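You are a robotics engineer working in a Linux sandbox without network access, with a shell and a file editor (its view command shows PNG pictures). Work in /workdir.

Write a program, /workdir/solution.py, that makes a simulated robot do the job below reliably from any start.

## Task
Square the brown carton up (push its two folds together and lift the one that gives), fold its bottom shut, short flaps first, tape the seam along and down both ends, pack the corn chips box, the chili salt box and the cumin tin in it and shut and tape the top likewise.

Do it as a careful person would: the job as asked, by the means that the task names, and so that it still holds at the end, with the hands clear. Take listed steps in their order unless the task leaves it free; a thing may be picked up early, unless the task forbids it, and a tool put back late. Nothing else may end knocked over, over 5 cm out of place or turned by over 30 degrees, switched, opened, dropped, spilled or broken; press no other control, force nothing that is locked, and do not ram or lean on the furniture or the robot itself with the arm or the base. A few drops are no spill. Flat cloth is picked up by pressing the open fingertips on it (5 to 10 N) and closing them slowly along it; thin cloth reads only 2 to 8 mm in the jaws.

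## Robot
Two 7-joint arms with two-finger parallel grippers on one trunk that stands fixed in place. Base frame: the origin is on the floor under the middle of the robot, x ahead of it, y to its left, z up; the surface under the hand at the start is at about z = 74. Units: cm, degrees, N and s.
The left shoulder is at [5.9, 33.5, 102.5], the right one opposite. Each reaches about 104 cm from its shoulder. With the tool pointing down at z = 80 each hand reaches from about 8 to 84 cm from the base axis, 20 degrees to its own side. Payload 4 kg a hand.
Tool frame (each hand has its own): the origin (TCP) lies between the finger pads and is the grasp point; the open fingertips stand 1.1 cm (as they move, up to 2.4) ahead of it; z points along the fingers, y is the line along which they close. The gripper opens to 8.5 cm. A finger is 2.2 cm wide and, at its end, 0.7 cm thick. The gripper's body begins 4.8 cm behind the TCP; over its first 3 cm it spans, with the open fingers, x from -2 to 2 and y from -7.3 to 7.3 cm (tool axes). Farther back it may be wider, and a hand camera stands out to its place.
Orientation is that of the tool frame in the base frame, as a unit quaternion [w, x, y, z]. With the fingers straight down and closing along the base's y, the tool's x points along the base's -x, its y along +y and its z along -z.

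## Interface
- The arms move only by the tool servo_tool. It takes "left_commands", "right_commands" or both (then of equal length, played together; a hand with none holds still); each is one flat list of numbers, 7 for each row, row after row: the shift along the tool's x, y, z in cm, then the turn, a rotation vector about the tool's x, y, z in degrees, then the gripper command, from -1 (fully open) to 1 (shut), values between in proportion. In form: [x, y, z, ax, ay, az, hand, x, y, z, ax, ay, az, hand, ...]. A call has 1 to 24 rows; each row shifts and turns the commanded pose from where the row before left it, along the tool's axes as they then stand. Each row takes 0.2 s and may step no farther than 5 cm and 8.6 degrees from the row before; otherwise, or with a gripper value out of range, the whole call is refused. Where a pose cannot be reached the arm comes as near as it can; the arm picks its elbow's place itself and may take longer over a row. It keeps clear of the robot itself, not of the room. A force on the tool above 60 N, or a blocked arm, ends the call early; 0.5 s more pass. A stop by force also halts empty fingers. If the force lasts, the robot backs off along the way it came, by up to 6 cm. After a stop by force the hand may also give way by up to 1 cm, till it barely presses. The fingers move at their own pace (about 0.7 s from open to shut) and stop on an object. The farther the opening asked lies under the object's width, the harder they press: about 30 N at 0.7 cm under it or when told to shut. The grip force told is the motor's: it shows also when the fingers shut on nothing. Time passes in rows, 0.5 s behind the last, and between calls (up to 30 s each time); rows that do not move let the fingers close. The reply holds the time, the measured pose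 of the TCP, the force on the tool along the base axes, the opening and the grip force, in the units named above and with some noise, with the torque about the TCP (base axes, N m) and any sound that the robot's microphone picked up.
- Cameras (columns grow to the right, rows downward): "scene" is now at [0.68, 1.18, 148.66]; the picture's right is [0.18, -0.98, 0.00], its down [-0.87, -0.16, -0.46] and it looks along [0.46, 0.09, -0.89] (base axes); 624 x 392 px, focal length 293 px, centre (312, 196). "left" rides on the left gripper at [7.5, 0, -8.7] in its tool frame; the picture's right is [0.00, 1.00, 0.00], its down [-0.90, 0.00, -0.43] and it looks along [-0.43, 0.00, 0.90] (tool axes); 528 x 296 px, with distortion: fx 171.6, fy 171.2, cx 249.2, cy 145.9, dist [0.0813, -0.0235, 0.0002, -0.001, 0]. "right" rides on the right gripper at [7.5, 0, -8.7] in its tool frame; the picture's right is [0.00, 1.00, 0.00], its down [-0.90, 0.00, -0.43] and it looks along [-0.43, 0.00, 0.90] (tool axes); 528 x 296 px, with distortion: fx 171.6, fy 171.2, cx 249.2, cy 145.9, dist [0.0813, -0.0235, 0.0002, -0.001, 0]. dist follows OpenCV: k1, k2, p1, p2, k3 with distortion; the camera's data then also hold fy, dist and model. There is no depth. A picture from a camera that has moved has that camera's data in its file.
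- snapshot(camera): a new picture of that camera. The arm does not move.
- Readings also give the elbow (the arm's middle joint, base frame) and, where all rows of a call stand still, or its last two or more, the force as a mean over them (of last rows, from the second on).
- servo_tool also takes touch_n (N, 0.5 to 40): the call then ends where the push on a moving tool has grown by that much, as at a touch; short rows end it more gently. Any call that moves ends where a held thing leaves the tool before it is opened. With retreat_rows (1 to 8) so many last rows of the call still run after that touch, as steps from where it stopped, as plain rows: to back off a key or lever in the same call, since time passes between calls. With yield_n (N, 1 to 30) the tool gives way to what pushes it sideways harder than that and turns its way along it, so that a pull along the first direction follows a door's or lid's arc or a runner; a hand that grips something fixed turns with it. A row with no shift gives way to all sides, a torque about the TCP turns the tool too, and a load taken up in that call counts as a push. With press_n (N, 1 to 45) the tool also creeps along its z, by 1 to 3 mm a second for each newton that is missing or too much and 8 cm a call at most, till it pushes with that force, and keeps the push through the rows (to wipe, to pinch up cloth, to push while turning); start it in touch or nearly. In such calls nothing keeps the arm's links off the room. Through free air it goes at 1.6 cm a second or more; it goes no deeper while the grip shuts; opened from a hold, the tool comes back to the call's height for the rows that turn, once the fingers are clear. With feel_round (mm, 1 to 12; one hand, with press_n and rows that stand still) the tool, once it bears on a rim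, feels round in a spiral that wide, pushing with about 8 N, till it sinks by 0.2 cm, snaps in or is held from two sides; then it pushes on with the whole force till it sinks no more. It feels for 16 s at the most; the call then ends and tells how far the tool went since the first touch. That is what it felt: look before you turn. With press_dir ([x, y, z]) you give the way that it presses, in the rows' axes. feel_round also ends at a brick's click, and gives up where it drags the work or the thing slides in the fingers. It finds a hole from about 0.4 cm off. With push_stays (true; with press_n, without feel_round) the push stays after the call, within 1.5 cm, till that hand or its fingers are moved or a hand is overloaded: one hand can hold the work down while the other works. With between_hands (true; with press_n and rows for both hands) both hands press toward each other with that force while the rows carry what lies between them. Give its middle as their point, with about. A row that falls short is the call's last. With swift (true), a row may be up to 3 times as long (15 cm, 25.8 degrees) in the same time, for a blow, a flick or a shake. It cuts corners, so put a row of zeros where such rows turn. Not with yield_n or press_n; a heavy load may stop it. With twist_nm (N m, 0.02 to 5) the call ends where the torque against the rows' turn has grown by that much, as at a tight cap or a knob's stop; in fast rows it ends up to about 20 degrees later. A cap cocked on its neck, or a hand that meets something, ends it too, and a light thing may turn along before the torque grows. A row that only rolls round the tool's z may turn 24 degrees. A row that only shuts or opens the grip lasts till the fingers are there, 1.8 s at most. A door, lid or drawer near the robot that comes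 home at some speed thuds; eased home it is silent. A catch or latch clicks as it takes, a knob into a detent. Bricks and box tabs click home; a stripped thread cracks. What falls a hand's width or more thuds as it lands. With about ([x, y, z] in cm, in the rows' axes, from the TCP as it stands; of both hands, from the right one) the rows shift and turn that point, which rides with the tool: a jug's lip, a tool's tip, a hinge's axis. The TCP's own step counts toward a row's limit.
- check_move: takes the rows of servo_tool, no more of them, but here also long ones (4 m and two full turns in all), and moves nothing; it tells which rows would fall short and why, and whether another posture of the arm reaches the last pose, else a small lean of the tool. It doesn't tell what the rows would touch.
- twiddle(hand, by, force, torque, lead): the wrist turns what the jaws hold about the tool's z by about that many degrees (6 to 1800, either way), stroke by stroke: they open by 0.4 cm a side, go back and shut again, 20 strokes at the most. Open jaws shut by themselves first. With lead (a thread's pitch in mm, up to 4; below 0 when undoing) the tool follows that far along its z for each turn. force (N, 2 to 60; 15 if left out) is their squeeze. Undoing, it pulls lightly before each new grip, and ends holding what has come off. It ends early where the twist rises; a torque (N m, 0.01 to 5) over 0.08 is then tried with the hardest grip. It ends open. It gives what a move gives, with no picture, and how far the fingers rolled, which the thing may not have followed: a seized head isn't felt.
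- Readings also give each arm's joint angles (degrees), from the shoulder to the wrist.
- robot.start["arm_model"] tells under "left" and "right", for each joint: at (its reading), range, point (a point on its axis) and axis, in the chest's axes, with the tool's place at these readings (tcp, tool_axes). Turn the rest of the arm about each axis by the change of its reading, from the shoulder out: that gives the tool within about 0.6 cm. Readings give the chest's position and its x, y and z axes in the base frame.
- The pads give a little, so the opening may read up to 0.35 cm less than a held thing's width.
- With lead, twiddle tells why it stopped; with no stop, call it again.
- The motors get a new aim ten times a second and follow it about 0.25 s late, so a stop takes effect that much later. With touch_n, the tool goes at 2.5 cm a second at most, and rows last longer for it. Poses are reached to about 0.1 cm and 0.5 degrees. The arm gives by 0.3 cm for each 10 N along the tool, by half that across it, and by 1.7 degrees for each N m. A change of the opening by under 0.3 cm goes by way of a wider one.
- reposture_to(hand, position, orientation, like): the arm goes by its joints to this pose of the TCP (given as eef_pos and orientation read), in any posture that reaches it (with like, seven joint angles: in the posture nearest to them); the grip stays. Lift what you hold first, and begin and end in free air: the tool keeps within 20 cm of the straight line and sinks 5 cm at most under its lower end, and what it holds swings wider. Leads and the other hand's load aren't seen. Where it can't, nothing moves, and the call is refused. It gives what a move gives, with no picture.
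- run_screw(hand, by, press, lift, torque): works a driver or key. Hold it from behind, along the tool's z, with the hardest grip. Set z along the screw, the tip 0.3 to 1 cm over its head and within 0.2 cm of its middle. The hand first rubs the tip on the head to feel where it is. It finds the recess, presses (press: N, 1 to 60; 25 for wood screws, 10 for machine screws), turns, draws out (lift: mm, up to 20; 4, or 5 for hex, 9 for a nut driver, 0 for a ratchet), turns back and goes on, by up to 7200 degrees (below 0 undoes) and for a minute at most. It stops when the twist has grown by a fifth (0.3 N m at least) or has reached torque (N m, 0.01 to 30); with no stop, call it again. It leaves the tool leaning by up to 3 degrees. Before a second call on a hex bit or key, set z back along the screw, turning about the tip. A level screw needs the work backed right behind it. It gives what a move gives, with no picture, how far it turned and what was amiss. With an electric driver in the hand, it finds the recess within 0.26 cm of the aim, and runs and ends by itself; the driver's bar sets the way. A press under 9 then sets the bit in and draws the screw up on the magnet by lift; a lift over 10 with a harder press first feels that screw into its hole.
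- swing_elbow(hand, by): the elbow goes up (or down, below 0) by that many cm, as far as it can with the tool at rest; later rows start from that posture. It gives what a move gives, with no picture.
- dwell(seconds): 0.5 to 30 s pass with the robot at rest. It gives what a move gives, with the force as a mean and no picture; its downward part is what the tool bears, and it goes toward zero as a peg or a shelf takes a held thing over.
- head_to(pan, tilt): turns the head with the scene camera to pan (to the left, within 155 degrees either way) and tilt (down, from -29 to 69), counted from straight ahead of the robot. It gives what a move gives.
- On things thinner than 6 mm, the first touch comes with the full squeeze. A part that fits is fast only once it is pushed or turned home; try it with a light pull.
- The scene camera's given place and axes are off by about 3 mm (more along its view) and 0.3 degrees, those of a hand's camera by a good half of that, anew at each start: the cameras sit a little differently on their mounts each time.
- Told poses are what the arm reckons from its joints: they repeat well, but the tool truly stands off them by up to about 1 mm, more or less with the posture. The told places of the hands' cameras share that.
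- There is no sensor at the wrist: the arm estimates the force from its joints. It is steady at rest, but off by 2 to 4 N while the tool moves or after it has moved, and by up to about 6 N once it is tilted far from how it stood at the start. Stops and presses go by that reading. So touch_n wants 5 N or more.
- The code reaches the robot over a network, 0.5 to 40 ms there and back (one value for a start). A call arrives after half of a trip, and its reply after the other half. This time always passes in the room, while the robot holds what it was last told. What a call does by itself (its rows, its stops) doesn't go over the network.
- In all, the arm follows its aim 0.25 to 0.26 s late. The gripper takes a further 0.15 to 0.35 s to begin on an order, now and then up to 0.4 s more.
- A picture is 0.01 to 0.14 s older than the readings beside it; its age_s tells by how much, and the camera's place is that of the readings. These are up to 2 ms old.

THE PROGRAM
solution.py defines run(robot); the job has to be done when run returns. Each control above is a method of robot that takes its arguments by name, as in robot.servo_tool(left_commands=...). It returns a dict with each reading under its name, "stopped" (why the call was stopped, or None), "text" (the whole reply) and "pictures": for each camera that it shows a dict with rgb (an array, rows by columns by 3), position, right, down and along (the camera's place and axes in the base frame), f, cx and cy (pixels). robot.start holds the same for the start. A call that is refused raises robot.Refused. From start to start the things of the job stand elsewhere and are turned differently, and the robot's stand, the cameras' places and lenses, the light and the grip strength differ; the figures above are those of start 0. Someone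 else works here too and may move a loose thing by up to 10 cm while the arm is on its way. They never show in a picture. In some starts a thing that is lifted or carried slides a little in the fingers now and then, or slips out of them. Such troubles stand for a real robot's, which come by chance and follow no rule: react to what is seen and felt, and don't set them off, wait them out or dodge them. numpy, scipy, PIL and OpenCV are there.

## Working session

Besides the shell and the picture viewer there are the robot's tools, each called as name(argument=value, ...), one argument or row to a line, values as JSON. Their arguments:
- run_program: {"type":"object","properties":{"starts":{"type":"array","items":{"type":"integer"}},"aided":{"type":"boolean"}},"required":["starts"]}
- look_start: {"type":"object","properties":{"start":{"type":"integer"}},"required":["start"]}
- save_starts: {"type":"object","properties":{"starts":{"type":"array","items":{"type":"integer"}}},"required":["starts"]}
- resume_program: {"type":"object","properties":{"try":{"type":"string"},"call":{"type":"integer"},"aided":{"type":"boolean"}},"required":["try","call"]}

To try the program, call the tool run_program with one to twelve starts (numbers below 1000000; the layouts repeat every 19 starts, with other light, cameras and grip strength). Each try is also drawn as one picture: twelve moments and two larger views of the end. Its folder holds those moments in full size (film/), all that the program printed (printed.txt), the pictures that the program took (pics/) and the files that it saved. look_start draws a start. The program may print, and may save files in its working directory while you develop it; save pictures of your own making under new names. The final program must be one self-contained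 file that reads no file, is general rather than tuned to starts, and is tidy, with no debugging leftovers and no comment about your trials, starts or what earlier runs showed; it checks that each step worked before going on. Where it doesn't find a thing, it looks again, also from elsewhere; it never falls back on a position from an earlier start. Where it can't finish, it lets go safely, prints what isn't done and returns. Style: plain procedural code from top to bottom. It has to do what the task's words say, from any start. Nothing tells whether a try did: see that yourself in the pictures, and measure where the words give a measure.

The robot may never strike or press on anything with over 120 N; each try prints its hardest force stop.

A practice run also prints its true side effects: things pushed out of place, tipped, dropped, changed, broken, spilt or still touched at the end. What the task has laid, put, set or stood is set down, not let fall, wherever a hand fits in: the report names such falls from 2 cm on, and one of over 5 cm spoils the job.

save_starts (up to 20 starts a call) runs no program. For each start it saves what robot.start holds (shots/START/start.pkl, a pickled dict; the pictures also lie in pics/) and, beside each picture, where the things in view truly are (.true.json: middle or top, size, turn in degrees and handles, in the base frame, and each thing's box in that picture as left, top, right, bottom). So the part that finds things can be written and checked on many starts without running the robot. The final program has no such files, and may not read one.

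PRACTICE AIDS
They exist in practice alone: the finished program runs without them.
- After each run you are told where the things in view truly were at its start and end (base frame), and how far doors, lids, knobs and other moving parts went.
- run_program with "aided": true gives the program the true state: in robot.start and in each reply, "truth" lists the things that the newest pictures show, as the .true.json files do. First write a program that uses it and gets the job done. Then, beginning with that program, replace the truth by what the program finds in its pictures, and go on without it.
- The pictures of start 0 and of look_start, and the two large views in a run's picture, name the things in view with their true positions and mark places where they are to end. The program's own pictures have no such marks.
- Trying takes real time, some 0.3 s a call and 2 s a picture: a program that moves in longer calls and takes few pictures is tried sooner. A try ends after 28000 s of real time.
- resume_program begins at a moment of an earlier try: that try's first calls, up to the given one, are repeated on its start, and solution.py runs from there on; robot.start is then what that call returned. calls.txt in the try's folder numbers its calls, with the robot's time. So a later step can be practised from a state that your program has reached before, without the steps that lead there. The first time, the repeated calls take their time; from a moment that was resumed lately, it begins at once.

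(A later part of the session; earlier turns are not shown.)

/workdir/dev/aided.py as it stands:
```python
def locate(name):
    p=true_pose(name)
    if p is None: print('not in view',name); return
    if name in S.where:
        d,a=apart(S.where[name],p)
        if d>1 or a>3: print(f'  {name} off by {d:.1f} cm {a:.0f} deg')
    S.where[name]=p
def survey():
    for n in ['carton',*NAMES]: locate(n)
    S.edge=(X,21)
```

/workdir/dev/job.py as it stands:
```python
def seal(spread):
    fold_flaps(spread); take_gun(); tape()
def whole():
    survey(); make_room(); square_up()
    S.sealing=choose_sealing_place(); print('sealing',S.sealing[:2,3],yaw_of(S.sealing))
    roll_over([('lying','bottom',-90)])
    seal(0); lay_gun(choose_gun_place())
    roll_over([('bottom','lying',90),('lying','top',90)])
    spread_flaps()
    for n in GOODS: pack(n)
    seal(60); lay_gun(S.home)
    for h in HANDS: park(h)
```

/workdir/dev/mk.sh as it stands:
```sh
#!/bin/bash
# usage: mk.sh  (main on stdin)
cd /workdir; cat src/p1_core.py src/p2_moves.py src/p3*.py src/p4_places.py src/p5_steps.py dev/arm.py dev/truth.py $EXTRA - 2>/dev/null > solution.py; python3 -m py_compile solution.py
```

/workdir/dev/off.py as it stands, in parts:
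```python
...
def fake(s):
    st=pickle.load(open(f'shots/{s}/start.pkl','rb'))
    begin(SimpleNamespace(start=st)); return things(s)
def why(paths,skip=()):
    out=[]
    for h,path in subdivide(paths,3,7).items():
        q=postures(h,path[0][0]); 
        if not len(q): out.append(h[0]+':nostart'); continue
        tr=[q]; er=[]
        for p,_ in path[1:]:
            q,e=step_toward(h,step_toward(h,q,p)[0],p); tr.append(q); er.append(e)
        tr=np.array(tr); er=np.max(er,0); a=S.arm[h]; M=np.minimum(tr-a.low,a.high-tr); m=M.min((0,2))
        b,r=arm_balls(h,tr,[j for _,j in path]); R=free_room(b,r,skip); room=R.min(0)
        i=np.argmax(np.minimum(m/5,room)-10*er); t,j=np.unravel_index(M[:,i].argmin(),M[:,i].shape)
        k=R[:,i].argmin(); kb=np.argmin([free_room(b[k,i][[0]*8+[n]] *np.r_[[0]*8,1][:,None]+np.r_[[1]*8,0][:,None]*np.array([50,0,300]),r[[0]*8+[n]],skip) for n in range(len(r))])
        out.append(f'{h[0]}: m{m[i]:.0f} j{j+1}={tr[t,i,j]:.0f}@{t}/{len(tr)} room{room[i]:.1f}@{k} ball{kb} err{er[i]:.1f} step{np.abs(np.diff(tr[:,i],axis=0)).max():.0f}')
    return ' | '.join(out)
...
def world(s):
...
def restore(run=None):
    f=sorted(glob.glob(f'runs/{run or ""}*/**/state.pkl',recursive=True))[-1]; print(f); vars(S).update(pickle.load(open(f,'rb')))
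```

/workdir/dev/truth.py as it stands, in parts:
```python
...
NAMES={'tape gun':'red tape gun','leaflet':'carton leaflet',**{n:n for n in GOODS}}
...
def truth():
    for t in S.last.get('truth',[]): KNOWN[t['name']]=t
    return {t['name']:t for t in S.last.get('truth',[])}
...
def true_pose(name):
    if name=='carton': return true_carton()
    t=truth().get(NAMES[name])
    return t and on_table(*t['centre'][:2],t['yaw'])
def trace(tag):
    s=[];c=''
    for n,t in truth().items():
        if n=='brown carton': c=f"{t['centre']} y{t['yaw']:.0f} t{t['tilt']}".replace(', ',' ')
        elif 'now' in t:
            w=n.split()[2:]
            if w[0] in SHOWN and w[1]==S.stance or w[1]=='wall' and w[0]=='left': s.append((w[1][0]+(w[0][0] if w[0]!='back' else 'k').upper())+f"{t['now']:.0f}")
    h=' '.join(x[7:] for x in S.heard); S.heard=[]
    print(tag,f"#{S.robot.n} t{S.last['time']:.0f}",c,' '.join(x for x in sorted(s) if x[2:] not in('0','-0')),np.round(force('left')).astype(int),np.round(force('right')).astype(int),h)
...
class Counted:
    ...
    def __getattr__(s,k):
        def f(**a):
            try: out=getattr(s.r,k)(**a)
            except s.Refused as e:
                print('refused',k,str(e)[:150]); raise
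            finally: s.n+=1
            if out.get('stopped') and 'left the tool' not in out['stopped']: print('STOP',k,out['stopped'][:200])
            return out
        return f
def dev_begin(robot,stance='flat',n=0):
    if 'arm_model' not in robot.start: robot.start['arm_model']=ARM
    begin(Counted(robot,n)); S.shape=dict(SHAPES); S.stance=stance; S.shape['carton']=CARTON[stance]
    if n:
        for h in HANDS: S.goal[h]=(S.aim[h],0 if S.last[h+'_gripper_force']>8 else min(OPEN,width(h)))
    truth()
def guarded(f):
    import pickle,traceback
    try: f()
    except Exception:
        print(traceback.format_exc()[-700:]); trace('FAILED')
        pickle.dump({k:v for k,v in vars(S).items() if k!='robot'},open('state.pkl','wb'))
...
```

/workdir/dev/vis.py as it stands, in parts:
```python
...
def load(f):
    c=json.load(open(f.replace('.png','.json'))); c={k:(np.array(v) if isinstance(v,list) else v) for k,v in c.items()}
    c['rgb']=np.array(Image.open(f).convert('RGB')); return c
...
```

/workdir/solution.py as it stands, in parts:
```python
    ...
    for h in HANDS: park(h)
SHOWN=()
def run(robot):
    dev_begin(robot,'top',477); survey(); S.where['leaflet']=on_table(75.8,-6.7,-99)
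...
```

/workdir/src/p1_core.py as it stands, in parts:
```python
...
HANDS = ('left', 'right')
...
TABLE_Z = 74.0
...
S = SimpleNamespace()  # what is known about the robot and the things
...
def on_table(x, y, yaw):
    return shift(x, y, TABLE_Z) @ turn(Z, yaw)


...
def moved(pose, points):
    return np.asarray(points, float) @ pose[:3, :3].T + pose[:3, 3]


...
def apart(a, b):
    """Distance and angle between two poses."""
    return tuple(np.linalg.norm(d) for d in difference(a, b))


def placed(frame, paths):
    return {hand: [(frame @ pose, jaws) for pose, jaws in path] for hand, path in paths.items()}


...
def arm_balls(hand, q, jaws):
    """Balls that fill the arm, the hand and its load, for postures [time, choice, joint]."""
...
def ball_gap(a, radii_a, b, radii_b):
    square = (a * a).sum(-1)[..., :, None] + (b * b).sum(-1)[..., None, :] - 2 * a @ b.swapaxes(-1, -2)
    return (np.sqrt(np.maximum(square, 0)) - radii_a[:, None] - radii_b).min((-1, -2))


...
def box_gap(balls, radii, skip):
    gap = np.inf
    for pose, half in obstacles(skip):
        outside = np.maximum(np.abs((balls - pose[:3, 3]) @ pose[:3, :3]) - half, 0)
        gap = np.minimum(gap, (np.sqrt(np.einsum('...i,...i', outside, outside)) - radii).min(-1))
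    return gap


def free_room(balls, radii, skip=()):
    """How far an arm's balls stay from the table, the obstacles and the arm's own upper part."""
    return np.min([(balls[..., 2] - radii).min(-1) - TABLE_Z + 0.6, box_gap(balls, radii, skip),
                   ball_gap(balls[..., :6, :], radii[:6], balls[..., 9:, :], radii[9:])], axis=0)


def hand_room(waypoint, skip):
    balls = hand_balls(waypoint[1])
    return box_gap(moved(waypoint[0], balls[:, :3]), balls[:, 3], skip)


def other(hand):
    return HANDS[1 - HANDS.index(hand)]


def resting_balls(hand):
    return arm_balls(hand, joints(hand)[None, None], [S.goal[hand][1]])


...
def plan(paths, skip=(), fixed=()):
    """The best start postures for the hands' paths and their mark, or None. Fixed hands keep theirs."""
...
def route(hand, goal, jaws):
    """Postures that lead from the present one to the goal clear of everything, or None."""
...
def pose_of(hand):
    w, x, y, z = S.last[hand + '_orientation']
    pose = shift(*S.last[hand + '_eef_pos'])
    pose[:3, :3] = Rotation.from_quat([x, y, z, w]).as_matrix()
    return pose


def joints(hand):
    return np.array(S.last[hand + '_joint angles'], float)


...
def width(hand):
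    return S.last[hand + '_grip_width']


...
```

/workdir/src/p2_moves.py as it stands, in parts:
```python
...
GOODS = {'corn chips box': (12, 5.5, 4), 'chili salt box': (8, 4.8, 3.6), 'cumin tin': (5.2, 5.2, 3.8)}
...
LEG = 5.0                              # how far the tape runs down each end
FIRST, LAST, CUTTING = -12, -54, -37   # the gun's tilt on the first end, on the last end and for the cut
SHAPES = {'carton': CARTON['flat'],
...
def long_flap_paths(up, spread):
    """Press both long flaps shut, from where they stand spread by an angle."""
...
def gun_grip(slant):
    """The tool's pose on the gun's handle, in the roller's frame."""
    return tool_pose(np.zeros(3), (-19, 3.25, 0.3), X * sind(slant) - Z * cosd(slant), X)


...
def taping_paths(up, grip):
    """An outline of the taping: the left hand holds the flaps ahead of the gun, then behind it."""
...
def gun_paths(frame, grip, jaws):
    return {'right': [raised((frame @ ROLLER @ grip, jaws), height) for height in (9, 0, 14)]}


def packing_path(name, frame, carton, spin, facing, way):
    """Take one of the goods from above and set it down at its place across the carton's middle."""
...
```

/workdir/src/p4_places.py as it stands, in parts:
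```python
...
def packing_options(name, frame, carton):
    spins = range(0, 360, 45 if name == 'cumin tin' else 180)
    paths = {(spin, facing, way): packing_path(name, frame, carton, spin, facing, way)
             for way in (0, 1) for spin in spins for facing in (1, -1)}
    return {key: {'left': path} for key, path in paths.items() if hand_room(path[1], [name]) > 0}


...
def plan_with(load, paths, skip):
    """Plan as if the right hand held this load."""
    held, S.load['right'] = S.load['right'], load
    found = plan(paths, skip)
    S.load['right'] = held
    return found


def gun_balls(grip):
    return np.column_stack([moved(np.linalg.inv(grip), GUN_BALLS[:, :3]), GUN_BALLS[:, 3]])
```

View /workdir/view/a.png

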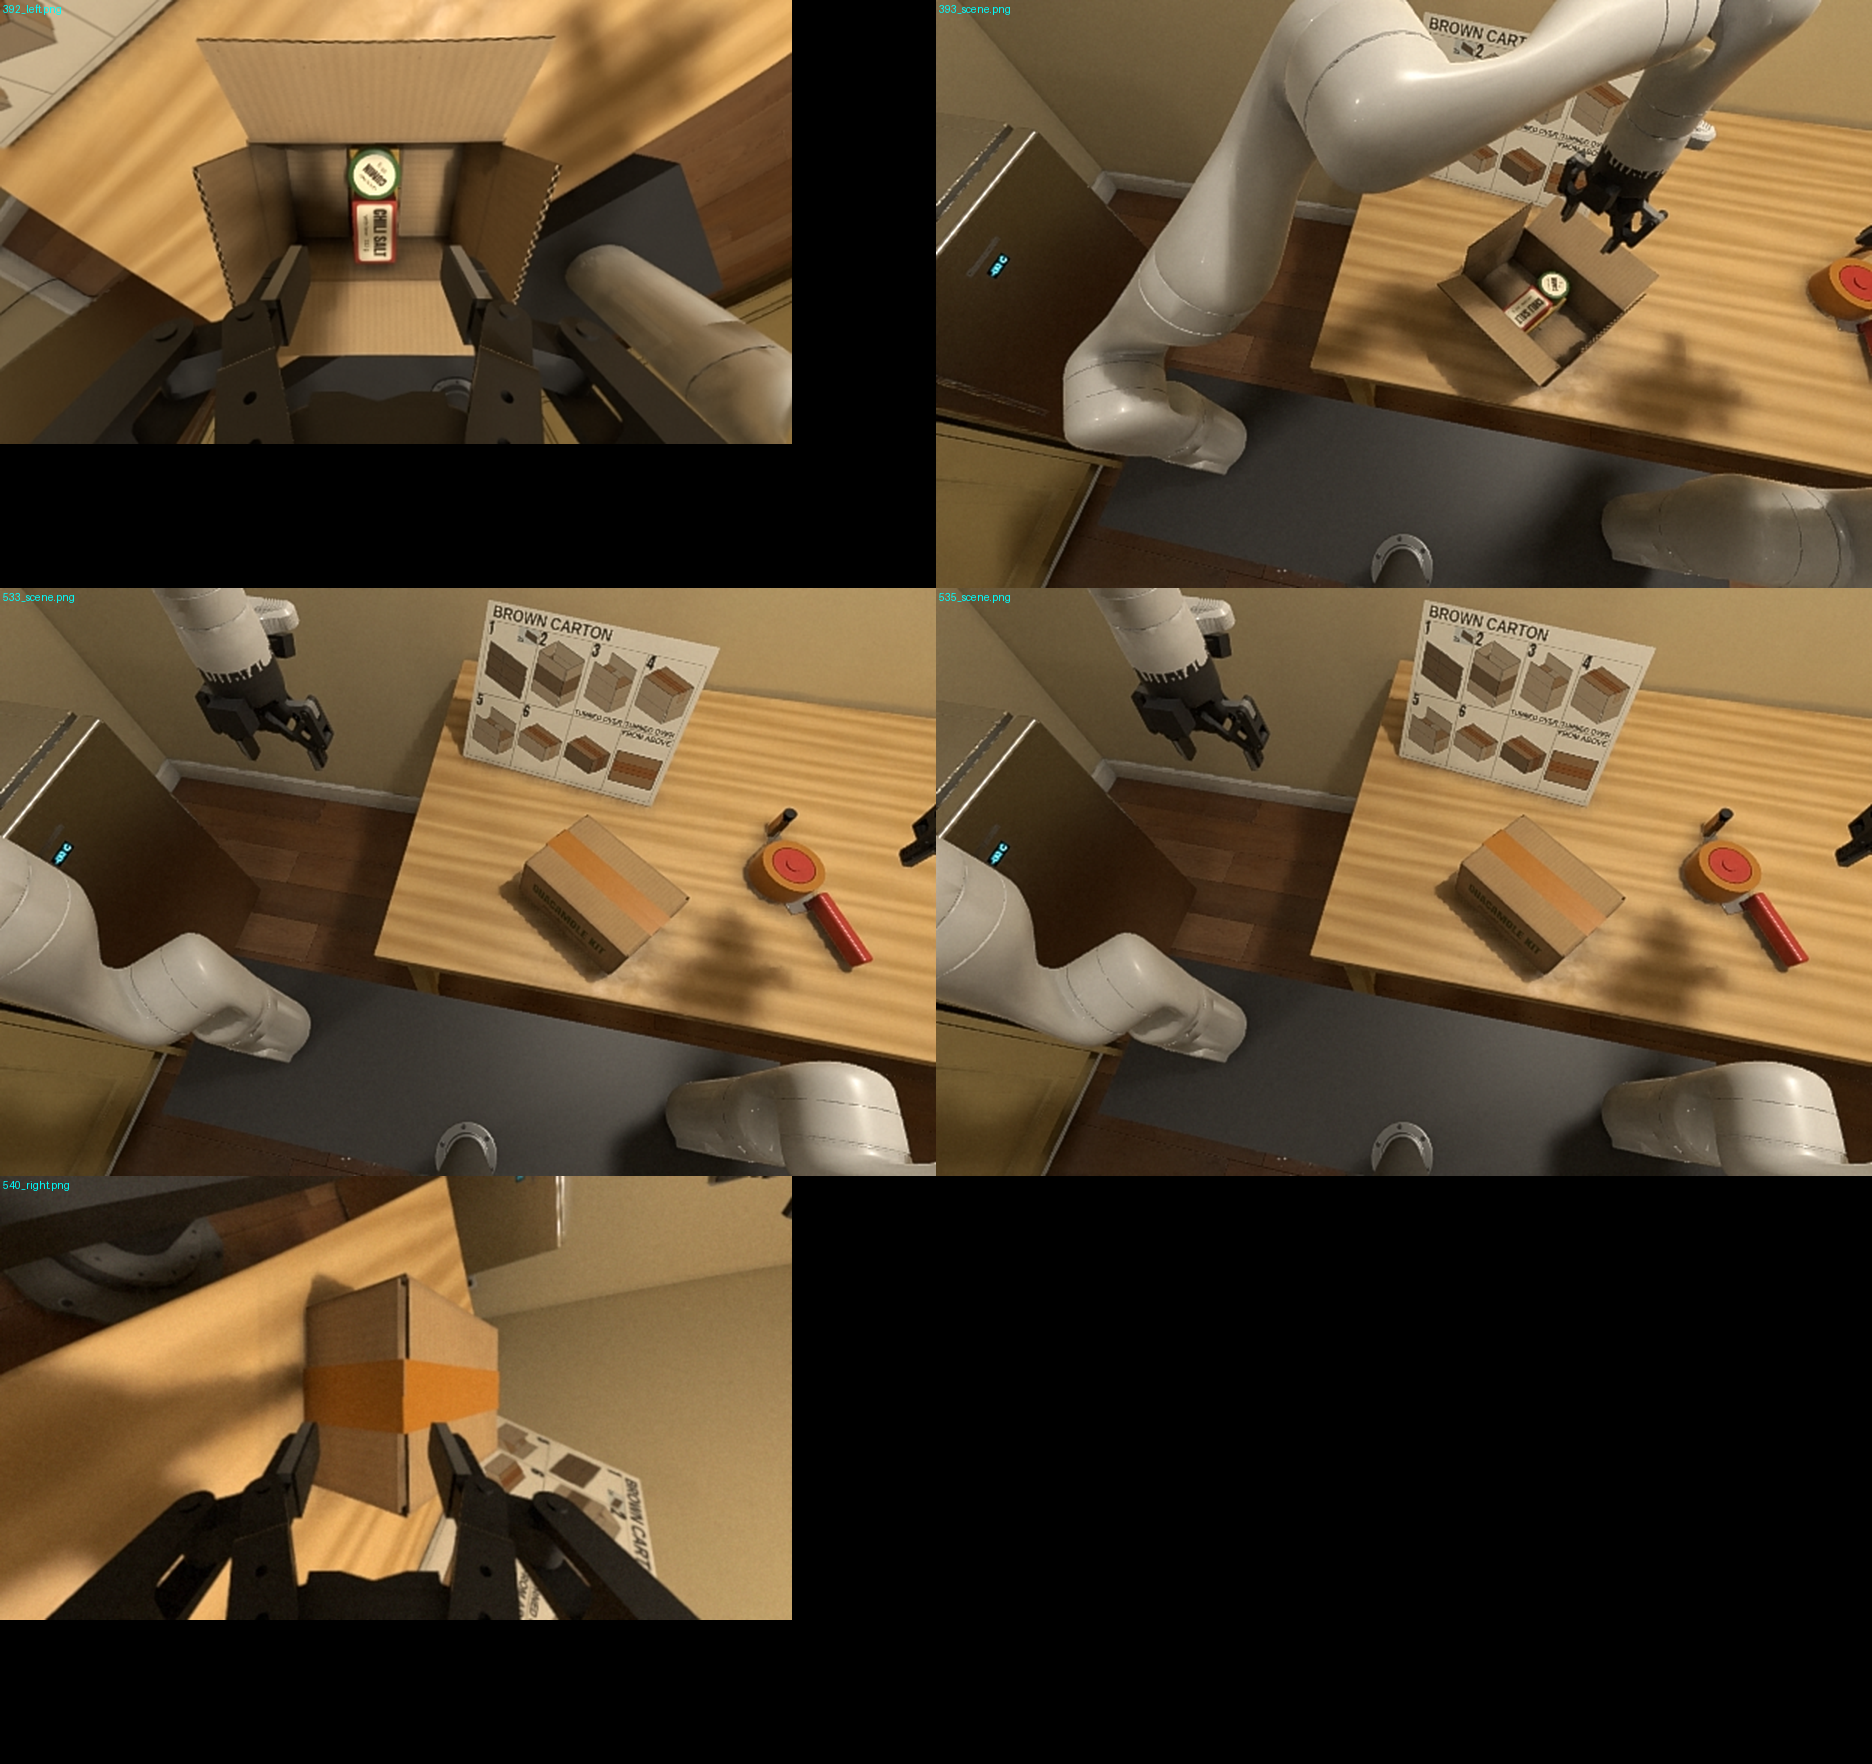

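```bash
cd /workdir && cat > dev/t1.py <<'EOF'
exec(open('dev/off.py').read())
for s in (0,3,10,13):
    world(s); del S.where['tape gun']
    for LAST in (-54,-62):
        out=[]
        for f in [(38,-15,-130),(41,-13,-130),(42,-18,-125),(44,-12,-135),(46,-15,-140),(46,-9,-130)]:
            m=[plan_with(gun_balls(gun_grip(44)), placed(on_table(*f), taping_paths(up, gun_grip(44))), ['carton', 'tape gun']) for up in ('bottom','top')]
            out.append('/'.join(f'{p.mark:.1f}' if p else '-' for p in m))
        print(s,LAST,out)
EOF
time python3 dev/t1.py
```

```text
0 -54 ['3.9/4.3', '3.4/4.3', '-/3.5', '3.1/4.3', '3.0/4.3', '-/3.3']
0 -62 ['3.9/4.3', '3.4/4.3', '-/3.5', '3.1/4.3', '3.0/4.3', '-/3.3']
3 -54 ['4.0/4.3', '3.4/4.3', '-/3.5', '3.1/4.3', '3.0/4.3', '-/3.3']
3 -62 ['4.0/4.3', '3.4/4.3', '-/3.5', '3.1/4.3', '3.0/4.3', '-/3.3']
10 -54 ['4.0/4.2', '3.4/4.3', '-/3.5', '3.1/4.3', '3.0/4.3', '-/3.3']
10 -62 ['4.0/4.2', '3.4/4.3', '-/3.5', '3.1/4.3', '3.0/4.3', '-/3.3']
13 -54 ['4.0/4.3', '3.4/4.3', '-/3.5', '3.1/4.3', '2.9/4.3', '-/3.3']
13 -62 ['4.0/4.3', '3.4/4.3', '-/3.5', '3.1/4.3', '2.9/4.3', '-/3.3']
real	0m22.547s
user	0m19.472s
sys	0m2.735s
```

```bash
cd /workdir && sed -i 's/FIRST, LAST, CUTTING = -12, -54, -37/FIRST, LAST, CUTTING = -12, -63, -37/' src/p2_moves.py && python3 - <<'EOF'
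exec(open('dev/off.py').read())
T={}
for s in range(19):
    world(s); c=S.where['carton']
    T[s]=([round(float(x),1) for x in c[:2,3]],[round(float(x),2) for x in S.edge[0]],S.edge[1])
open('dev/aided.py','w').write('''SHOWN=()
EDGES='''+repr(list(T.values()))+'''
def locate(name):
    p=true_pose(name)
    if p is None:
        if name in S.where: print('not in view',name)
        return
    if name in S.where:
        d,a=apart(S.where[name],p)
        if d>1 or (a>3 and name!='cumin tin'): print(f'  {name} off by {d:.1f} cm {a:.0f} deg #{S.robot.n}')
    S.where[name]=p
def survey():
    for n in ['carton',*NAMES]: locate(n)
    if S.robot.n==0:
        for pan in (-40,10,-15):
            S.last=S.robot.head_to(pan=pan,tilt=55)
            for n in ['carton',*NAMES]: locate(n)
        print('missing',[n for n in NAMES if n not in S.where])
    e=min(EDGES,key=lambda e:np.linalg.norm(S.where['carton'][:2,3]-e[0])); S.edge=(np.array(e[1]),e[2])
''')
p='dev/truth.py'; s=open(p).read()
s=s.replace("""def trace(tag):
""","""QUIET=()
WATCH={}
def watch(n):
    for k,t in truth().items():
        if k in NAMES.values():
            held=[h for h in HANDS if S.last[h+'_gripper_force']>8 and width(h)>1 and np.linalg.norm(pose_of(h)[:3,3]-t['centre'])<12]
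            key=held[0] if held else None
            c=moved(np.linalg.inv(pose_of(key)),t['centre']) if key else np.array(t['centre'])
            if k in WATCH and WATCH[k][0]==key and np.linalg.norm(c-WATCH[k][1])>.45: print(f'   ! {k} moved',c-WATCH[k][1],'in',key,f'#{n}')
            if k not in WATCH or WATCH[k][0]!=key or np.linalg.norm(c-WATCH[k][1])>.45: WATCH[k]=(key,c)
def trace(tag):
    if tag.split()[0] in QUIET: return
""")
s=s.replace("""            return out
""","""            if 'left_eef_pos' in out and 'truth' in out:
                last,S.last=S.last,out; watch(s.n); S.last=last
            if 'left the tool' in (out.get('stopped') or '') and any(len(l) for l in S.load.values()): print('LEFT',out['stopped'][:100],s.n)
            return out
""")
s=s.replace("print('refused',k,str(e)[:150]); raise","raise")
s=s.replace("print(traceback.format_exc()[-700:])","print('\\n'.join(l for l in traceback.format_exc().split('\\n')[-14:] if 'File' in l or l[:1]!=' '))")
open(p,'w').write(s)
EOF
EXTRA="dev/aided.py dev/job.py" dev/mk.sh <<'EOF'
QUIET=('squeezed','lifted','up','hooked','over','carried','felt','gun','slid','end','laid','taped','packed')
SHOWN=('left','front')
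def run(robot):
    dev_begin(robot); guarded(whole)
EOF
```

```text
(no output)
```

run_program(
  starts=[1,2,3,4],
  aided=true,
)

```text
start 1: the program ran to its end; ended at 784 s after 358 calls; force stops 0; side effects: none; picture: runs/050_start1/film.png
truly, at the start (base frame, cm): brown carton middle [44.2, -17.1, 74.2], turned -86.0 degrees; corn chips box middle [45.7, 9.2, 76.0], turned 28.0 degrees; brown carton inside top [39.8, -17.4, 81.8], turned -86.0 degrees; chili salt box middle [61.3, 1.7, 75.8], turned -126.0 degrees; cumin tin middle [48.7, -0.8, 75.9], turned 165.0 degrees; brown carton back wall middle [45.2, -32.0, 75.1], turned to 178.0 degrees (shut 90.0, open 0.0); brown carton back top flap middle [54.1, -31.5, 75.1], turned to 0.0 degrees (shut 90.0, open 0.0); brown carton back bottom flap middle [36.3, -32.6, 75.1], turned to 0.0 degrees (shut 90.0, open 0.0); brown carton left wall middle [44.0, -13.6, 74.8], turned to 2.0 degrees (shut 90.0, open 0.0); brown carton front top flap middle [53.1, -16.5, 74.2], turned to 0.0 degrees (shut 90.0, open 0.0); brown carton left top flap middle [52.5, -13.0, 74.8], turned to 0.0 degrees (shut 90.0, open 0.0); brown carton front bottom flap middle [35.4, -17.6, 74.2], turned to 0.0 degrees (shut 90.0, open 0.0); brown carton left bottom flap middle [35.5, -14.1, 74.8], turned to 0.0 degrees (shut 90.0, open 0.0); red tape gun middle [54.8, -52.2, 76.9], turned 25.0 degrees
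truly, at the end (base frame, cm): brown carton middle [47.4, -26.5, 79.2], turned -135.0 degrees; corn chips box middle [42.0, -21.1, 76.4], turned -45.0 degrees; brown carton inside top [42.0, -21.1, 74.8], turned -135.0 degrees; chili salt box middle [39.9, -19.0, 80.2], turned 135.0 degrees; cumin tin middle [48.7, -0.8, 75.9], turned 165.0 degrees; brown carton back top flap middle [34.3, -13.4, 86.4], turned to -57.0 degrees (shut 90.0, open 0.0); brown carton left top flap middle [49.8, -13.2, 87.7], turned to 1.4 degrees (shut 90.0, open 0.0); brown carton right top flap middle [34.2, -29.0, 87.7], turned to 1.4 degrees (shut 90.0, open 0.0); brown carton front top flap middle [49.7, -28.8, 86.3], turned to -57.9 degrees (shut 90.0, open 0.0); brown carton back wall middle [36.6, -15.6, 79.2], turned to 89.8 degrees (shut 90.0, open 0.0); brown carton left wall middle [49.9, -13.2, 79.2], turned to 90.2 degrees (shut 90.0, open 0.0); brown carton right wall middle [34.1, -29.0, 79.2], turned to 90.2 degrees (shut 90.0, open 0.0); brown carton back bottom flap middle [39.3, -18.3, 74.2], turned to 90.0 degrees (shut 90.0, open 0.0); brown carton left bottom flap middle [47.2, -15.9, 74.6], turned to 90.0 degrees (shut 90.0, open 0.0); brown carton right bottom flap middle [36.8, -26.3, 74.6], turned to 90.1 degrees (shut 90.0, open 0.0); brown carton front bottom flap middle [44.7, -23.9, 74.2], turned to 90.3 degrees (shut 90.0, open 0.0)
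truly, parts that move: brown carton back wall turns from 90 (shut) to 0 (open) degrees: 178 at the start, 47.3 to 178 on the way, 89.8 at the end; brown carton back top flap turns from 90 (shut) to 0 (open) degrees: 0 at the start, -96.7 to 2.4 on the way, -57 at the end; brown carton back bottom flap turns from 90 (shut) to 0 (open) degrees: 0 at the start, 0 to 90.5 on the way, 90 at the end; brown carton left wall turns from 90 (shut) to 0 (open) degrees: 2 at the start, 2 to 132.7 on the way, 90.2 at the end; brown carton front top flap turns from 90 (shut) to 0 (open) degrees: 0 at the start, -98.1 to 2 on the way, -57.9 at the end; brown carton left top flap turns from 90 (shut) to 0 (open) degrees: 0 at the start, 0 to 3.1 on the way, 1.4 at the end; brown carton front bottom flap turns from 90 (shut) to 0 (open) degrees: 0 at the start, 0 to 90.5 on the way, 90.3 at the end; brown carton left bottom flap turns from 90 (shut) to 0 (open) degrees: 0 at the start, 0 to 151.7 on the way, 90 at the end
missing ['leaflet']
dragged #44 t80 [45.2 -20.8 74.2] y-92 t0 wL2 [-2  6 10] [-2  4 10] 
  carton off by 1.2 cm 0 deg #63
square #63 t145 [44.8 -32.1 74.2] y-92 t0 wL89 [-2  0  1] [-2  0  1] 
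sealing [ 42. -21.] -135.0
rolled #84 t202 [37.1 -31.9 86.6] y-92 t90 wL90 [-3  0  1] [-3  3 -1] 
bent #121 t282 [36.5 -15.4 86.6] y-135 t90 bL92 wL90 [0 0 0] [-3 -1  0] 
bent #147 t336 [36.0 -14.7 86.6] y-135 t90 bF53 bL92 wL89 [ 0  0 -1] [-2  0  0] 
LEFT stopped in row 4 (left hand): the held thing left the tool; the commanded pose is now the measured o 185
leg #204 t455 [36.4 -14.9 86.6] y-136 t90 bF90 bL92 wL90 [ 0  2 16] [-11  -5  -5] rip rip, rip rip rip, rip rip, rip, rip rip, rip, rip, rip rip rip rip, rip
cut -43 [12.11, -0.07, -5.39] #206 t460 [36.4 -14.9 86.6] y-136 t90 bF90 bL92 wL90 [ 0  1 17] [-8 -3 -6] snap
rolled #263 t578 [42.1 -21.1 74.2] y-96 t0 wL90 [-2 -1  1] [-4  2 -2] 
rolled #276 t605 [49.6 -21.9 79.2] y-96 t90 wL90 [-2 -2  0] [-3  2 -3] 
bent #320 t694 [47.4 -26.5 79.2] y-135 t90 tF-58 tL1 wL90 [ 1  0 -1] [-1 -1  0] 
   ! corn chips box moved [-0.   0.  -0.7] in left #351
   ! corn chips box moved [ 0.  -0.  -0.7] in left #353
   ! corn chips box moved [ 0.  -0.  -0.5] in left #355
Traceback (most recent call last):
  File "solution.py", line 1139, in guarded
  File "solution.py", line 1189, in whole
  File "solution.py", line 1061, in pack
  File "solution.py", line 817, in approach
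<run_path>.Failed: the arms cannot work on the cumin tin where it is

FAILED #358 t784 [47.4 -26.5 79.2] y-135 t90 tF-58 tL1 wL90 [ 0 -1 -1] [-2 -1  0]

start 2: the program ran to its end; ended at 685 s after 316 calls; force stops 0; side effects: none; picture: runs/050_start2/film.png
truly, at the start (base frame, cm): brown carton middle [41.5, -22.9, 74.2], turned -99.0 degrees; corn chips box middle [29.4, 1.5, 76.0], turned 65.0 degrees; brown carton inside top [37.1, -22.2, 81.8], turned -99.0 degrees; chili salt box middle [50.6, 4.5, 75.8], turned -12.0 degrees; cumin tin middle [42.0, -4.6, 75.9], turned -28.0 degrees; brown carton back top flap middle [47.8, -39.2, 75.1], turned to 0.0 degrees (shut 90.0, open 0.0); red tape gun middle [41.6, -58.0, 76.9], turned 16.0 degrees; brown carton back wall middle [39.0, -37.7, 75.1], turned to 178.0 degrees (shut 90.0, open 0.0); brown carton back bottom flap middle [30.3, -36.3, 75.1], turned to 0.0 degrees (shut 90.0, open 0.0); brown carton front top flap middle [50.3, -24.4, 74.2], turned to 0.0 degrees (shut 90.0, open 0.0); brown carton left wall middle [42.1, -19.5, 74.8], turned to 2.0 degrees (shut 90.0, open 0.0); brown carton left top flap middle [50.5, -20.9, 74.8], turned to 0.0 degrees (shut 90.0, open 0.0); brown carton left bottom flap middle [33.7, -18.1, 74.8], turned to 0.0 degrees (shut 90.0, open 0.0); brown carton front bottom flap middle [32.7, -21.5, 74.2], turned to 0.0 degrees (shut 90.0, open 0.0); carton leaflet middle [80.9, -18.0, 87.3], turned -89.0 degrees
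truly, at the end (base frame, cm): brown carton middle [46.5, -19.6, 79.2], turned -126.0 degrees; corn chips box middle [29.4, 1.5, 76.0], turned 65.0 degrees; brown carton inside top [40.3, -15.1, 74.8], turned -126.0 degrees; chili salt box middle [50.6, 4.5, 75.8], turned -12.0 degrees; cumin tin middle [42.6, 0.6, 75.9], turned -41.0 degrees; brown carton front top flap middle [49.2, -21.5, 86.3], turned to -58.1 degrees (shut 90.0, open 0.0); brown carton back top flap middle [31.3, -8.9, 86.3], turned to -57.6 degrees (shut 90.0, open 0.0); brown carton right top flap middle [33.7, -24.3, 87.7], turned to 0.0 degrees (shut 90.0, open 0.0); brown carton left top flap middle [46.8, -6.1, 87.7], turned to 0.0 degrees (shut 90.0, open 0.0); brown carton back wall middle [34.0, -10.8, 79.2], turned to 90.8 degrees (shut 90.0, open 0.0); brown carton right wall middle [33.7, -24.2, 79.2], turned to 89.2 degrees (shut 90.0, open 0.0); brown carton left wall middle [46.8, -6.1, 79.2], turned to 89.2 degrees (shut 90.0, open 0.0); brown carton front bottom flap middle [43.4, -17.4, 74.2], turned to 90.3 degrees (shut 90.0, open 0.0); brown carton back bottom flap middle [37.1, -13.0, 74.2], turned to 90.1 degrees (shut 90.0, open 0.0); brown carton right bottom flap middle [35.9, -21.1, 74.6], turned to 90.0 degrees (shut 90.0, open 0.0); brown carton left bottom flap middle [44.6, -9.2, 74.6], turned to 90.0 degrees (shut 90.0, open 0.0)
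truly, parts that move: brown carton back top flap turns from 90 (shut) to 0 (open) degrees: 0 at the start, -97.7 to 2.8 on the way, -57.6 at the end; brown carton back wall turns from 90 (shut) to 0 (open) degrees: 178 at the start, 47.6 to 178 on the way, 90.8 at the end; brown carton back bottom flap turns from 90 (shut) to 0 (open) degrees: 0 at the start, 0 to 90.4 on the way, 90.1 at the end; brown carton front top flap turns from 90 (shut) to 0 (open) degrees: 0 at the start, -98.5 to 2.1 on the way, -58.1 at the end; brown carton left wall turns from 90 (shut) to 0 (open) degrees: 2 at the start, 2 to 132.4 on the way, 89.2 at the end; brown carton left top flap turns from 90 (shut) to 0 (open) degrees: 0 at the start, 0 to 0 on the way, 0 at the end; brown carton left bottom flap turns from 90 (shut) to 0 (open) degrees: 0 at the start, 0 to 152.3 on the way, 90 at the end; brown carton front bottom flap turns from 90 (shut) to 0 (open) degrees: 0 at the start, 0 to 90.4 on the way, 90.3 at the end
not in view leaflet
not in view leaflet
not in view leaflet
missing []
dragged #23 t44 [50.9 -21.1 74.2] y-89 t0 wL2 [-3 -1  4] [-5  1  9] 
  carton off by 1.1 cm 2 deg #24
  carton off by 1.3 cm 0 deg #42
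square #42 t108 [51.2 -32.2 74.2] y-89 t0 wL88 [ 0  0 -1] [0 2 0] 
sealing [ 40. -15.] -125.00000000000001
   ! cumin tin moved [0.5 4.5 0. ] in None #51
rolled #77 t188 [37.6 -13.2 86.6] y-102 t90 wL89 [ 0  2 -3] [-3 -2 -2] 
   ! cumin tin moved [0.1 0.7 0. ] in None #93
bent #116 t270 [33.6 -10.6 86.6] y-124 t90 bL93 wL89 [ 0  0 -2] [-1  1 -1] 
bent #143 t326 [32.9 -10.0 86.6] y-124 t90 bF53 bL92 wL88 [ 0  1 -2] [-1  0  0] 
LEFT stopped in row 5 (left hand): the held thing left the tool; the commanded pose is now the measured o 188
leg #205 t449 [33.2 -10.2 86.6] y-125 t90 bF90 bL92 wL89 [ 1  3 16] [-7 -9 -2] rip rip, rip rip rip, rip rip, rip, rip rip, rip, rip, rip rip rip rip, rip
cut -43 [12.31, -0.05, -5.48] #207 t455 [33.2 -10.2 86.6] y-125 t90 bF90 bL92 wL89 [ 0  3 15] [-7 -8 -5] snap
rolled #264 t577 [45.0 -14.8 74.2] y-102 t0 wL89 [ 0  1 -2] [-2 -2 -3] 
rolled #277 t605 [52.5 -16.3 79.2] y-102 t90 wL89 [ 0  2 -1] [-3 -2 -1] 
bent #316 t685 [46.5 -19.6 79.2] y-126 t90 tF-58 wL89 [ 1  0 -3] [-1  0 -1] 
Traceback (most recent call last):
  File "solution.py", line 1139, in guarded
  File "solution.py", line 1189, in whole
  File "solution.py", line 1061, in pack
  File "solution.py", line 817, in approach
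<run_path>.Failed: the arms cannot work on the corn chips box where it is

FAILED #316 t685 [46.5 -19.6 79.2] y-126 t90 tF-58 wL89 [ 1  0 -3] [-1  0 -1]

start 3: the program ran to its end; ended at 334 s after 137 calls; force stops 0; side effects: none; picture: runs/050_start3/film.png
truly, at the start (base frame, cm): brown carton middle [38.7, -11.9, 74.2], turned -56.0 degrees; corn chips box middle [39.2, 12.8, 76.0], turned -67.0 degrees; brown carton inside top [35.0, -14.4, 81.8], turned -56.0 degrees; chili salt box middle [50.8, 8.5, 75.8], turned -131.0 degrees; cumin tin middle [66.4, 4.1, 75.9], turned -164.0 degrees; brown carton back wall middle [47.0, -24.4, 75.1], turned to 178.0 degrees (shut 90.0, open 0.0); brown carton left top flap middle [43.8, -4.3, 74.8], turned to 0.0 degrees (shut 90.0, open 0.0); brown carton back top flap middle [54.4, -19.5, 75.1], turned to 0.0 degrees (shut 90.0, open 0.0); brown carton back bottom flap middle [39.6, -29.3, 75.1], turned to 0.0 degrees (shut 90.0, open 0.0); brown carton front top flap middle [46.1, -7.0, 74.2], turned to 0.0 degrees (shut 90.0, open 0.0); brown carton left wall middle [36.7, -9.0, 74.8], turned to 2.0 degrees (shut 90.0, open 0.0); brown carton front bottom flap middle [31.3, -16.8, 74.2], turned to 0.0 degrees (shut 90.0, open 0.0); brown carton left bottom flap middle [29.7, -13.7, 74.8], turned to 0.0 degrees (shut 90.0, open 0.0); red tape gun middle [46.9, -51.8, 76.9], turned -11.0 degrees; carton leaflet middle [85.9, -11.7, 87.3], turned -87.0 degrees
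truly, at the end (base frame, cm): brown carton middle [36.7, -12.1, 86.6], turned -135.0 degrees; corn chips box middle [39.2, 12.8, 76.0], turned -67.0 degrees; chili salt box middle [50.8, 8.5, 75.8], turned -131.0 degrees; cumin tin middle [66.4, 4.1, 75.9], turned -164.0 degrees; brown carton front bottom flap middle [38.9, -14.2, 94.0], turned to 53.2 degrees (shut 90.0, open 0.0); brown carton back bottom flap middle [45.1, -21.1, 94.0], turned to 53.2 degrees (shut 90.0, open 0.0); brown carton left bottom flap middle [47.1, -12.4, 91.3], turned to 90.0 degrees (shut 90.0, open 0.0); brown carton right bottom flap middle [36.8, -22.9, 91.0], turned to 95.3 degrees (shut 90.0, open 0.0); brown carton back wall middle [47.3, -23.2, 86.6], turned to 91.5 degrees (shut 90.0, open 0.0); brown carton left wall middle [49.9, -9.8, 86.6], turned to 88.5 degrees (shut 90.0, open 0.0); brown carton right wall middle [34.0, -25.5, 86.6], turned to 88.5 degrees (shut 90.0, open 0.0); brown carton back top flap middle [47.2, -23.2, 77.8], turned to 0.2 degrees (shut 90.0, open 0.0); brown carton front top flap middle [36.8, -12.1, 77.8], turned to 1.6 degrees (shut 90.0, open 0.0); brown carton left top flap middle [49.9, -9.8, 78.2], turned to -0.0 degrees (shut 90.0, open 0.0); brown carton right top flap middle [34.0, -25.5, 78.2], turned to 0.0 degrees (shut 90.0, open 0.0); red tape gun middle [46.9, -51.8, 76.9], turned -11.0 degrees
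truly, parts that move: brown carton back wall turns from 90 (shut) to 0 (open) degrees: 178 at the start, 48 to 178 on the way, 91.5 at the end; brown carton left top flap turns from 90 (shut) to 0 (open) degrees: 0 at the start, 0 to 0 on the way, -0 at the end; brown carton back top flap turns from 90 (shut) to 0 (open) degrees: 0 at the start, 0 to 1 on the way, 0.2 at the end; brown carton back bottom flap turns from 90 (shut) to 0 (open) degrees: 0 at the start, 0 to 90.3 on the way, 53.2 at the end; brown carton front top flap turns from 90 (shut) to 0 (open) degrees: 0 at the start, 0 to 1.6 on the way, 1.6 at the end; brown carton left wall turns from 90 (shut) to 0 (open) degrees: 2 at the start, 2 to 132 on the way, 88.5 at the end; brown carton front bottom flap turns from 90 (shut) to 0 (open) degrees: 0 at the start, 0 to 90.3 on the way, 53.2 at the end; brown carton left bottom flap turns from 90 (shut) to 0 (open) degrees: 0 at the start, 0 to 148.4 on the way, 90 at the end
missing []
  carton off by 1.3 cm 0 deg #23
square #23 t73 [44.9 -21.1 74.2] y-56 t0 wL88 [-3  0  0] [0 1 0] 
sealing [ 42. -18.] -135.0
rolled #69 t192 [34.5 -16.8 86.6] y-96 t90 wL90 [-1 -3  1] [1 0 0] 
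bent #109 t275 [36.9 -12.2 86.6] y-135 t90 bL90 wL89 [-1 -3  2] [ 0  1 -1] 
bent #137 t334 [36.7 -12.1 86.6] y-135 t90 bF53 bL90 wL88 [-2 -1  0] [0 0 0] 
  File "solution.py", line 1186, in whole
  File "solution.py", line 1181, in seal
  File "solution.py", line 966, in take_gun
  File "solution.py", line 817, in approach
<run_path>.Failed: the arms cannot work on the tape gun where it is

FAILED #137 t334 [36.7 -12.1 86.6] y-135 t90 bF53 bL90 wL88 [-2 -1  0] [0 0 0]

start 4: the program ran to its end; ended at 874 s after 389 calls; force stops 0; side effects: none; picture: runs/050_start4/film.png
truly, at the start (base frame, cm): brown carton middle [33.2, -10.5, 74.2], turned -85.0 degrees; corn chips box middle [33.1, 6.6, 76.0], turned -171.0 degrees; brown carton inside top [28.8, -10.9, 81.8], turned -85.0 degrees; chili salt box middle [45.7, 6.1, 75.8], turned 17.0 degrees; cumin tin middle [57.7, 13.3, 75.9], turned 159.0 degrees; brown carton back top flap middle [43.3, -24.7, 75.1], turned to 0.0 degrees (shut 90.0, open 0.0); brown carton back wall middle [34.5, -25.4, 75.1], turned to 178.0 degrees (shut 90.0, open 0.0); brown carton front top flap middle [42.1, -9.8, 74.2], turned to 0.0 degrees (shut 90.0, open 0.0); brown carton left top flap middle [41.4, -6.3, 74.8], turned to 0.0 degrees (shut 90.0, open 0.0); brown carton left wall middle [32.9, -7.0, 74.8], turned to 2.0 degrees (shut 90.0, open 0.0); brown carton back bottom flap middle [25.6, -26.2, 75.1], turned to 0.0 degrees (shut 90.0, open 0.0); carton leaflet middle [78.3, -11.5, 87.3], turned -75.0 degrees; red tape gun middle [53.7, -49.3, 76.9], turned 10.0 degrees; brown carton front bottom flap middle [24.4, -11.2, 74.2], turned to 0.0 degrees (shut 90.0, open 0.0); brown carton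 left bottom flap middle [24.5, -7.7, 74.8], turned to 0.0 degrees (shut 90.0, open 0.0)
truly, at the end (base frame, cm): brown carton middle [43.7, -22.6, 79.2], turned -128.0 degrees; corn chips box middle [38.0, -18.2, 76.3], turned 142.0 degrees; brown carton inside top [37.6, -17.9, 74.8], turned -128.0 degrees; chili salt box middle [35.6, -16.3, 80.1], turned 141.0 degrees; cumin tin middle [41.2, -20.6, 80.2], turned 97.0 degrees; brown carton left top flap middle [42.2, -11.9, 83.8], turned to 91.8 degrees (shut 90.0, open 0.0); brown carton front top flap middle [46.2, -24.6, 86.4], turned to -57.2 degrees (shut 90.0, open 0.0); brown carton back top flap middle [29.2, -11.0, 86.4], turned to -57.4 degrees (shut 90.0, open 0.0); brown carton left wall middle [44.5, -9.0, 79.2], turned to 90.9 degrees (shut 90.0, open 0.0); brown carton right top flap middle [33.2, -23.6, 83.8], turned to 91.6 degrees (shut 90.0, open 0.0); brown carton back wall middle [31.7, -13.0, 79.2], turned to 89.1 degrees (shut 90.0, open 0.0); brown carton left bottom flap middle [42.2, -11.9, 74.5], turned to 89.7 degrees (shut 90.0, open 0.0); brown carton right wall middle [30.8, -26.6, 79.2], turned to 90.9 degrees (shut 90.0, open 0.0); carton leaflet middle [78.3, -11.5, 87.3], turned -75.0 degrees
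truly, parts that move: brown carton back top flap turns from 90 (shut) to 0 (open) degrees: 0 at the start, -97.5 to 2.2 on the way, -57.4 at the end; brown carton back wall turns from 90 (shut) to 0 (open) degrees: 178 at the start, 47.3 to 178 on the way, 89.1 at the end; brown carton front top flap turns from 90 (shut) to 0 (open) degrees: 0 at the start, -97.2 to 1.1 on the way, -57.2 at the end; brown carton left top flap turns from 90 (shut) to 0 (open) degrees: 0 at the start, 0 to 150.9 on the way, 91.8 at the end; brown carton left wall turns from 90 (shut) to 0 (open) degrees: 2 at the start, 2 to 132.7 on the way, 90.9 at the end; brown carton back bottom flap turns from 90 (shut) to 0 (open) degrees: 0 at the start, 0 to 90.4 on the way, 90 at the end; brown carton front bottom flap turns from 90 (shut) to 0 (open) degrees: 0 at the start, 0 to 90.4 on the way, 90 at the end; brown carton left bottom flap turns from 90 (shut) to 0 (open) degrees: 0 at the start, 0 to 152.2 on the way, 89.7 at the end
missing []
dragged #28 t51 [34.1 -14.2 74.3] y-91 t0 wL2 [2 4 6] [ 1  6 11] 
  carton off by 1.2 cm 0 deg #46
square #46 t113 [34.0 -25.4 74.2] y-91 t0 wL89 [-1  2  0] [ 1  1 -1] 
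sealing [ 38. -18.] -130.0
rolled #62 t165 [26.3 -25.2 86.6] y-90 t90 wL88 [ 3  2 -3] [ 1  1 -3] 
bent #102 t248 [32.2 -12.9 86.6] y-131 t90 bL93 wL90 [ 0  4 -1] [ 1  0 -2] 
bent #130 t307 [32.1 -12.9 86.6] y-131 t90 bF53 bL92 wL90 [0 2 0] [ 0  0 -2] 
LEFT stopped in row 5 (left hand): the held thing left the tool; the commanded pose is now the measured o 173
leg #191 t436 [32.5 -13.1 86.6] y-132 t90 bF90 bL92 wL91 [ 2  4 15] [-5 -7 -3] rip rip, rip rip rip rip rip, rip, rip rip, rip, rip rip, rip rip rip, rip
cut -43 [12.25, -0.01, -5.42] #193 t441 [32.4 -13.1 86.6] y-132 t90 bF90 bL92 wL91 [ 2  4 16] [-3 -6 -6] snap
rolled #252 t564 [42.0 -18.2 74.2] y-96 t0 wL91 [ 3  1 -1] [ 0  0 -3] 
rolled #266 t593 [49.6 -19.1 79.2] y-96 t90 tF1 wL91 [ 1  1 -1] [ 1  1 -3] 
bent #310 t682 [43.6 -22.7 79.2] y-129 t90 tF-57 wL91 [-1  1  1] [ 2 -1 -2] 
   ! corn chips box moved [ 0.1  0.  -0.9] in left #337
   ! corn chips box moved [-0.1 -0.  -0.5] in left #339
   ! corn chips box moved [-0.   0.  -0.6] in left #341
   ! corn chips box moved [ 0.  -0.  -0.8] in left #353
   ! chili salt box moved [ 0.  -0.  -0.8] in left #353
   ! corn chips box moved [-0.  -0.  -0.6] in left #355
   ! chili salt box moved [-0.  -0.  -0.6] in left #355
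   ! corn chips box moved [ 0.   0.1 -0.5] in left #357
   ! chili salt box moved [ 0.   0.1 -0.5] in left #357
bent #382 t856 [43.7 -22.6 79.2] y-128 t90 tF-57 tL92 wL91 [ 1  3 -1] [ 1  0 -1] 
  File "solution.py", line 1181, in seal
  File "solution.py", line 958, in fold_flaps
  File "solution.py", line 818, in approach
  File "solution.py", line 446, in take_up
<run_path>.Failed: the arms find no way to their places

FAILED #389 t874 [43.7 -22.6 79.2] y-128 t90 tF-57 tL92 wL91 [1 2 2] [ 1  0 -1]
```

```bash
cd /workdir && sed -n 44,54p runs/050_start2/calls.txt | tr '\n' ';'; echo; sed -n 90,95p runs/050_start2/calls.txt | tr '\n' ';'; echo; cat > dev/t1.py <<'EOF'
exec(open('dev/off.py').read())
fake(0)
restore('050_start1')
for n in ('cumin tin',):
    for spin in range(0,360,45): print(spin, round(hand_room(packing_path(n,S.where[n],S.where['carton'],spin,1,0)[1],[n]),1),end='; ')
    for k,p in list(packing_options(n,S.where[n],S.where['carton']).items())[:4]: print(k,why(p,[n,'carton']))
restore('050_start2')
for n in GOODS:
    print(n,[round(hand_room(packing_path(n,S.where[n],S.where['carton'],spin,1,0)[1],[n]),1) for spin in (0,180)])
    for k,p in list(packing_options(n,S.where[n],S.where['carton']).items())[:2]: print(k,why(p,[n,'carton']))
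restore('050_start3')
print(why(gun_paths(S.where['tape gun'],gun_grip(40),5.5),['tape gun']))
restore('050_start4')
p=placed(S.where['carton'],long_flap_paths('top',60)); c=plan(p,['carton']); print(c.mark,c.q)
for h in HANDS:
    b,r=arm_balls(h,c.q[h][None,None],[8]); print(h,joints(h),'goal room',free_room(b,r),'start room',free_room(*resting_balls(h)),'gap',ball_gap(b,r,*resting_balls(other(h))),route(h,c.q[h],8))
EOF
python3 dev/t1.py
```

```text
44 120.1 s servo_tool;45 122.2 s reposture_to;46 124.3 s reposture_to;47 126.0 s reposture_to;48 127.9 s servo_tool;49 130.2 s servo_tool;50 132.3 s servo_tool;51 136.6 s servo_tool;52 138.1 s servo_tool;53 139.4 s servo_tool;54 141.1 s servo_tool;
90 215.5 s servo_tool;91 217.8 s servo_tool;92 220.0 s servo_tool;93 223.2 s servo_tool;94 224.7 s servo_tool;95 226.0 s servo_tool;
runs/050_start1/state.pkl
0 0.0; 45 -2.4; 90 -1.8; 135 0.5; 180 1.0; 225 1.6; 270 2.0; 315 0.5; Traceback (most recent call last):
  File "/workdir/dev/t1.py", line 6, in <module>
    for k,p in list(packing_options(n,S.where[n],S.where['carton']).items())[:4]: print(k,why(p,[n,'carton']))
                                                                                          ~~~^^^^^^^^^^^^^^^^
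  File "<string>", line 24, in why
  File "<string>", line 221, in free_room
  File "<string>", line 196, in ball_gap
    return umr_minimum(a, axis, None, out, keepdims, initial, where)
ValueError: zero-size array to reduction operation minimum which has no identity
```

```bash
cd /workdir && python3 - <<'EOF'
p='dev/off.py'; s=open(p).read()
i=s.index("        k=R[:,i].argmin()"); j=s.index("        out.append(f'{h[0]}: m")
s=s[:i]+"""        k=R[:,i].argmin(); B=b[k,i]; parts={'table':B[:,2]-r-TABLE_Z+.6,'box':box_gap(B[:,None],r[:,None],skip),'self':np.array([[99]*9+[ball_gap(B[:6],r[:6],B[[n]],r[[n]]) for n in range(9,len(r))]][0])}
        w=min(parts,key=lambda w:parts[w].min()); kb=f'{parts[w].argmin()}{w}'
"""+s[j:]
open(p,'w').write(s)
EOF
python3 dev/t1.py
```

```text
runs/050_start1/state.pkl
0 0.0; 45 -2.4; 90 -1.8; 135 0.5; 180 1.0; 225 1.6; 270 2.0; 315 0.5; (0, 1, 0) l: m-1 j4=1@50/51 room0.8@5 ball10table err0.5 step12
(0, -1, 0) l: m-40 j4=-38@28/36 room0.8@5 ball10table err0.5 step31
(135, 1, 0) l: m-40 j4=-38@28/36 room0.8@5 ball10table err0.5 step31
(135, -1, 0) l: m1 j4=3@37/51 room0.8@5 ball10table err0.6 step12
runs/050_start2/state.pkl
corn chips box [np.float64(-1.8), np.float64(-1.8)]
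chili salt box [np.float64(3.8), np.float64(3.1)]
(0, 1, 0) l: m38 j6=79@37/38 room0.6@5 ball10table err0.1 step4
(0, -1, 0) l: m4 j5=-171@37/53 room0.6@5 ball10table err0.1 step7
cumin tin [np.float64(-4.0), np.float64(-4.0)]
runs/050_start3/state.pkl
r:nostart
runs/050_start4/state.pkl
3.2929873622094705 {'left': array([-159.99,  -67.01,   77.23,  101.61,   66.75,   96.81,   93.48]), 'right': array([-28.99,  38.59, -55.43,  92.45,  31.78,  67.82, -72.38])}
left [ 61.2  40.6  28.1  64.6 -27.3  79.5 -85. ] goal room [[2.3]] start room [[3.43]] gap [[18.02]] None
right [-61.5  10.7 -53.4  81.9   8.6  91.5 -81.3] goal room [[2.3]] start room [[9.57]] gap [[7.09]] [array([-28.99,  38.59, -55.43,  92.45,  31.78,  67.82, -72.38])]
```

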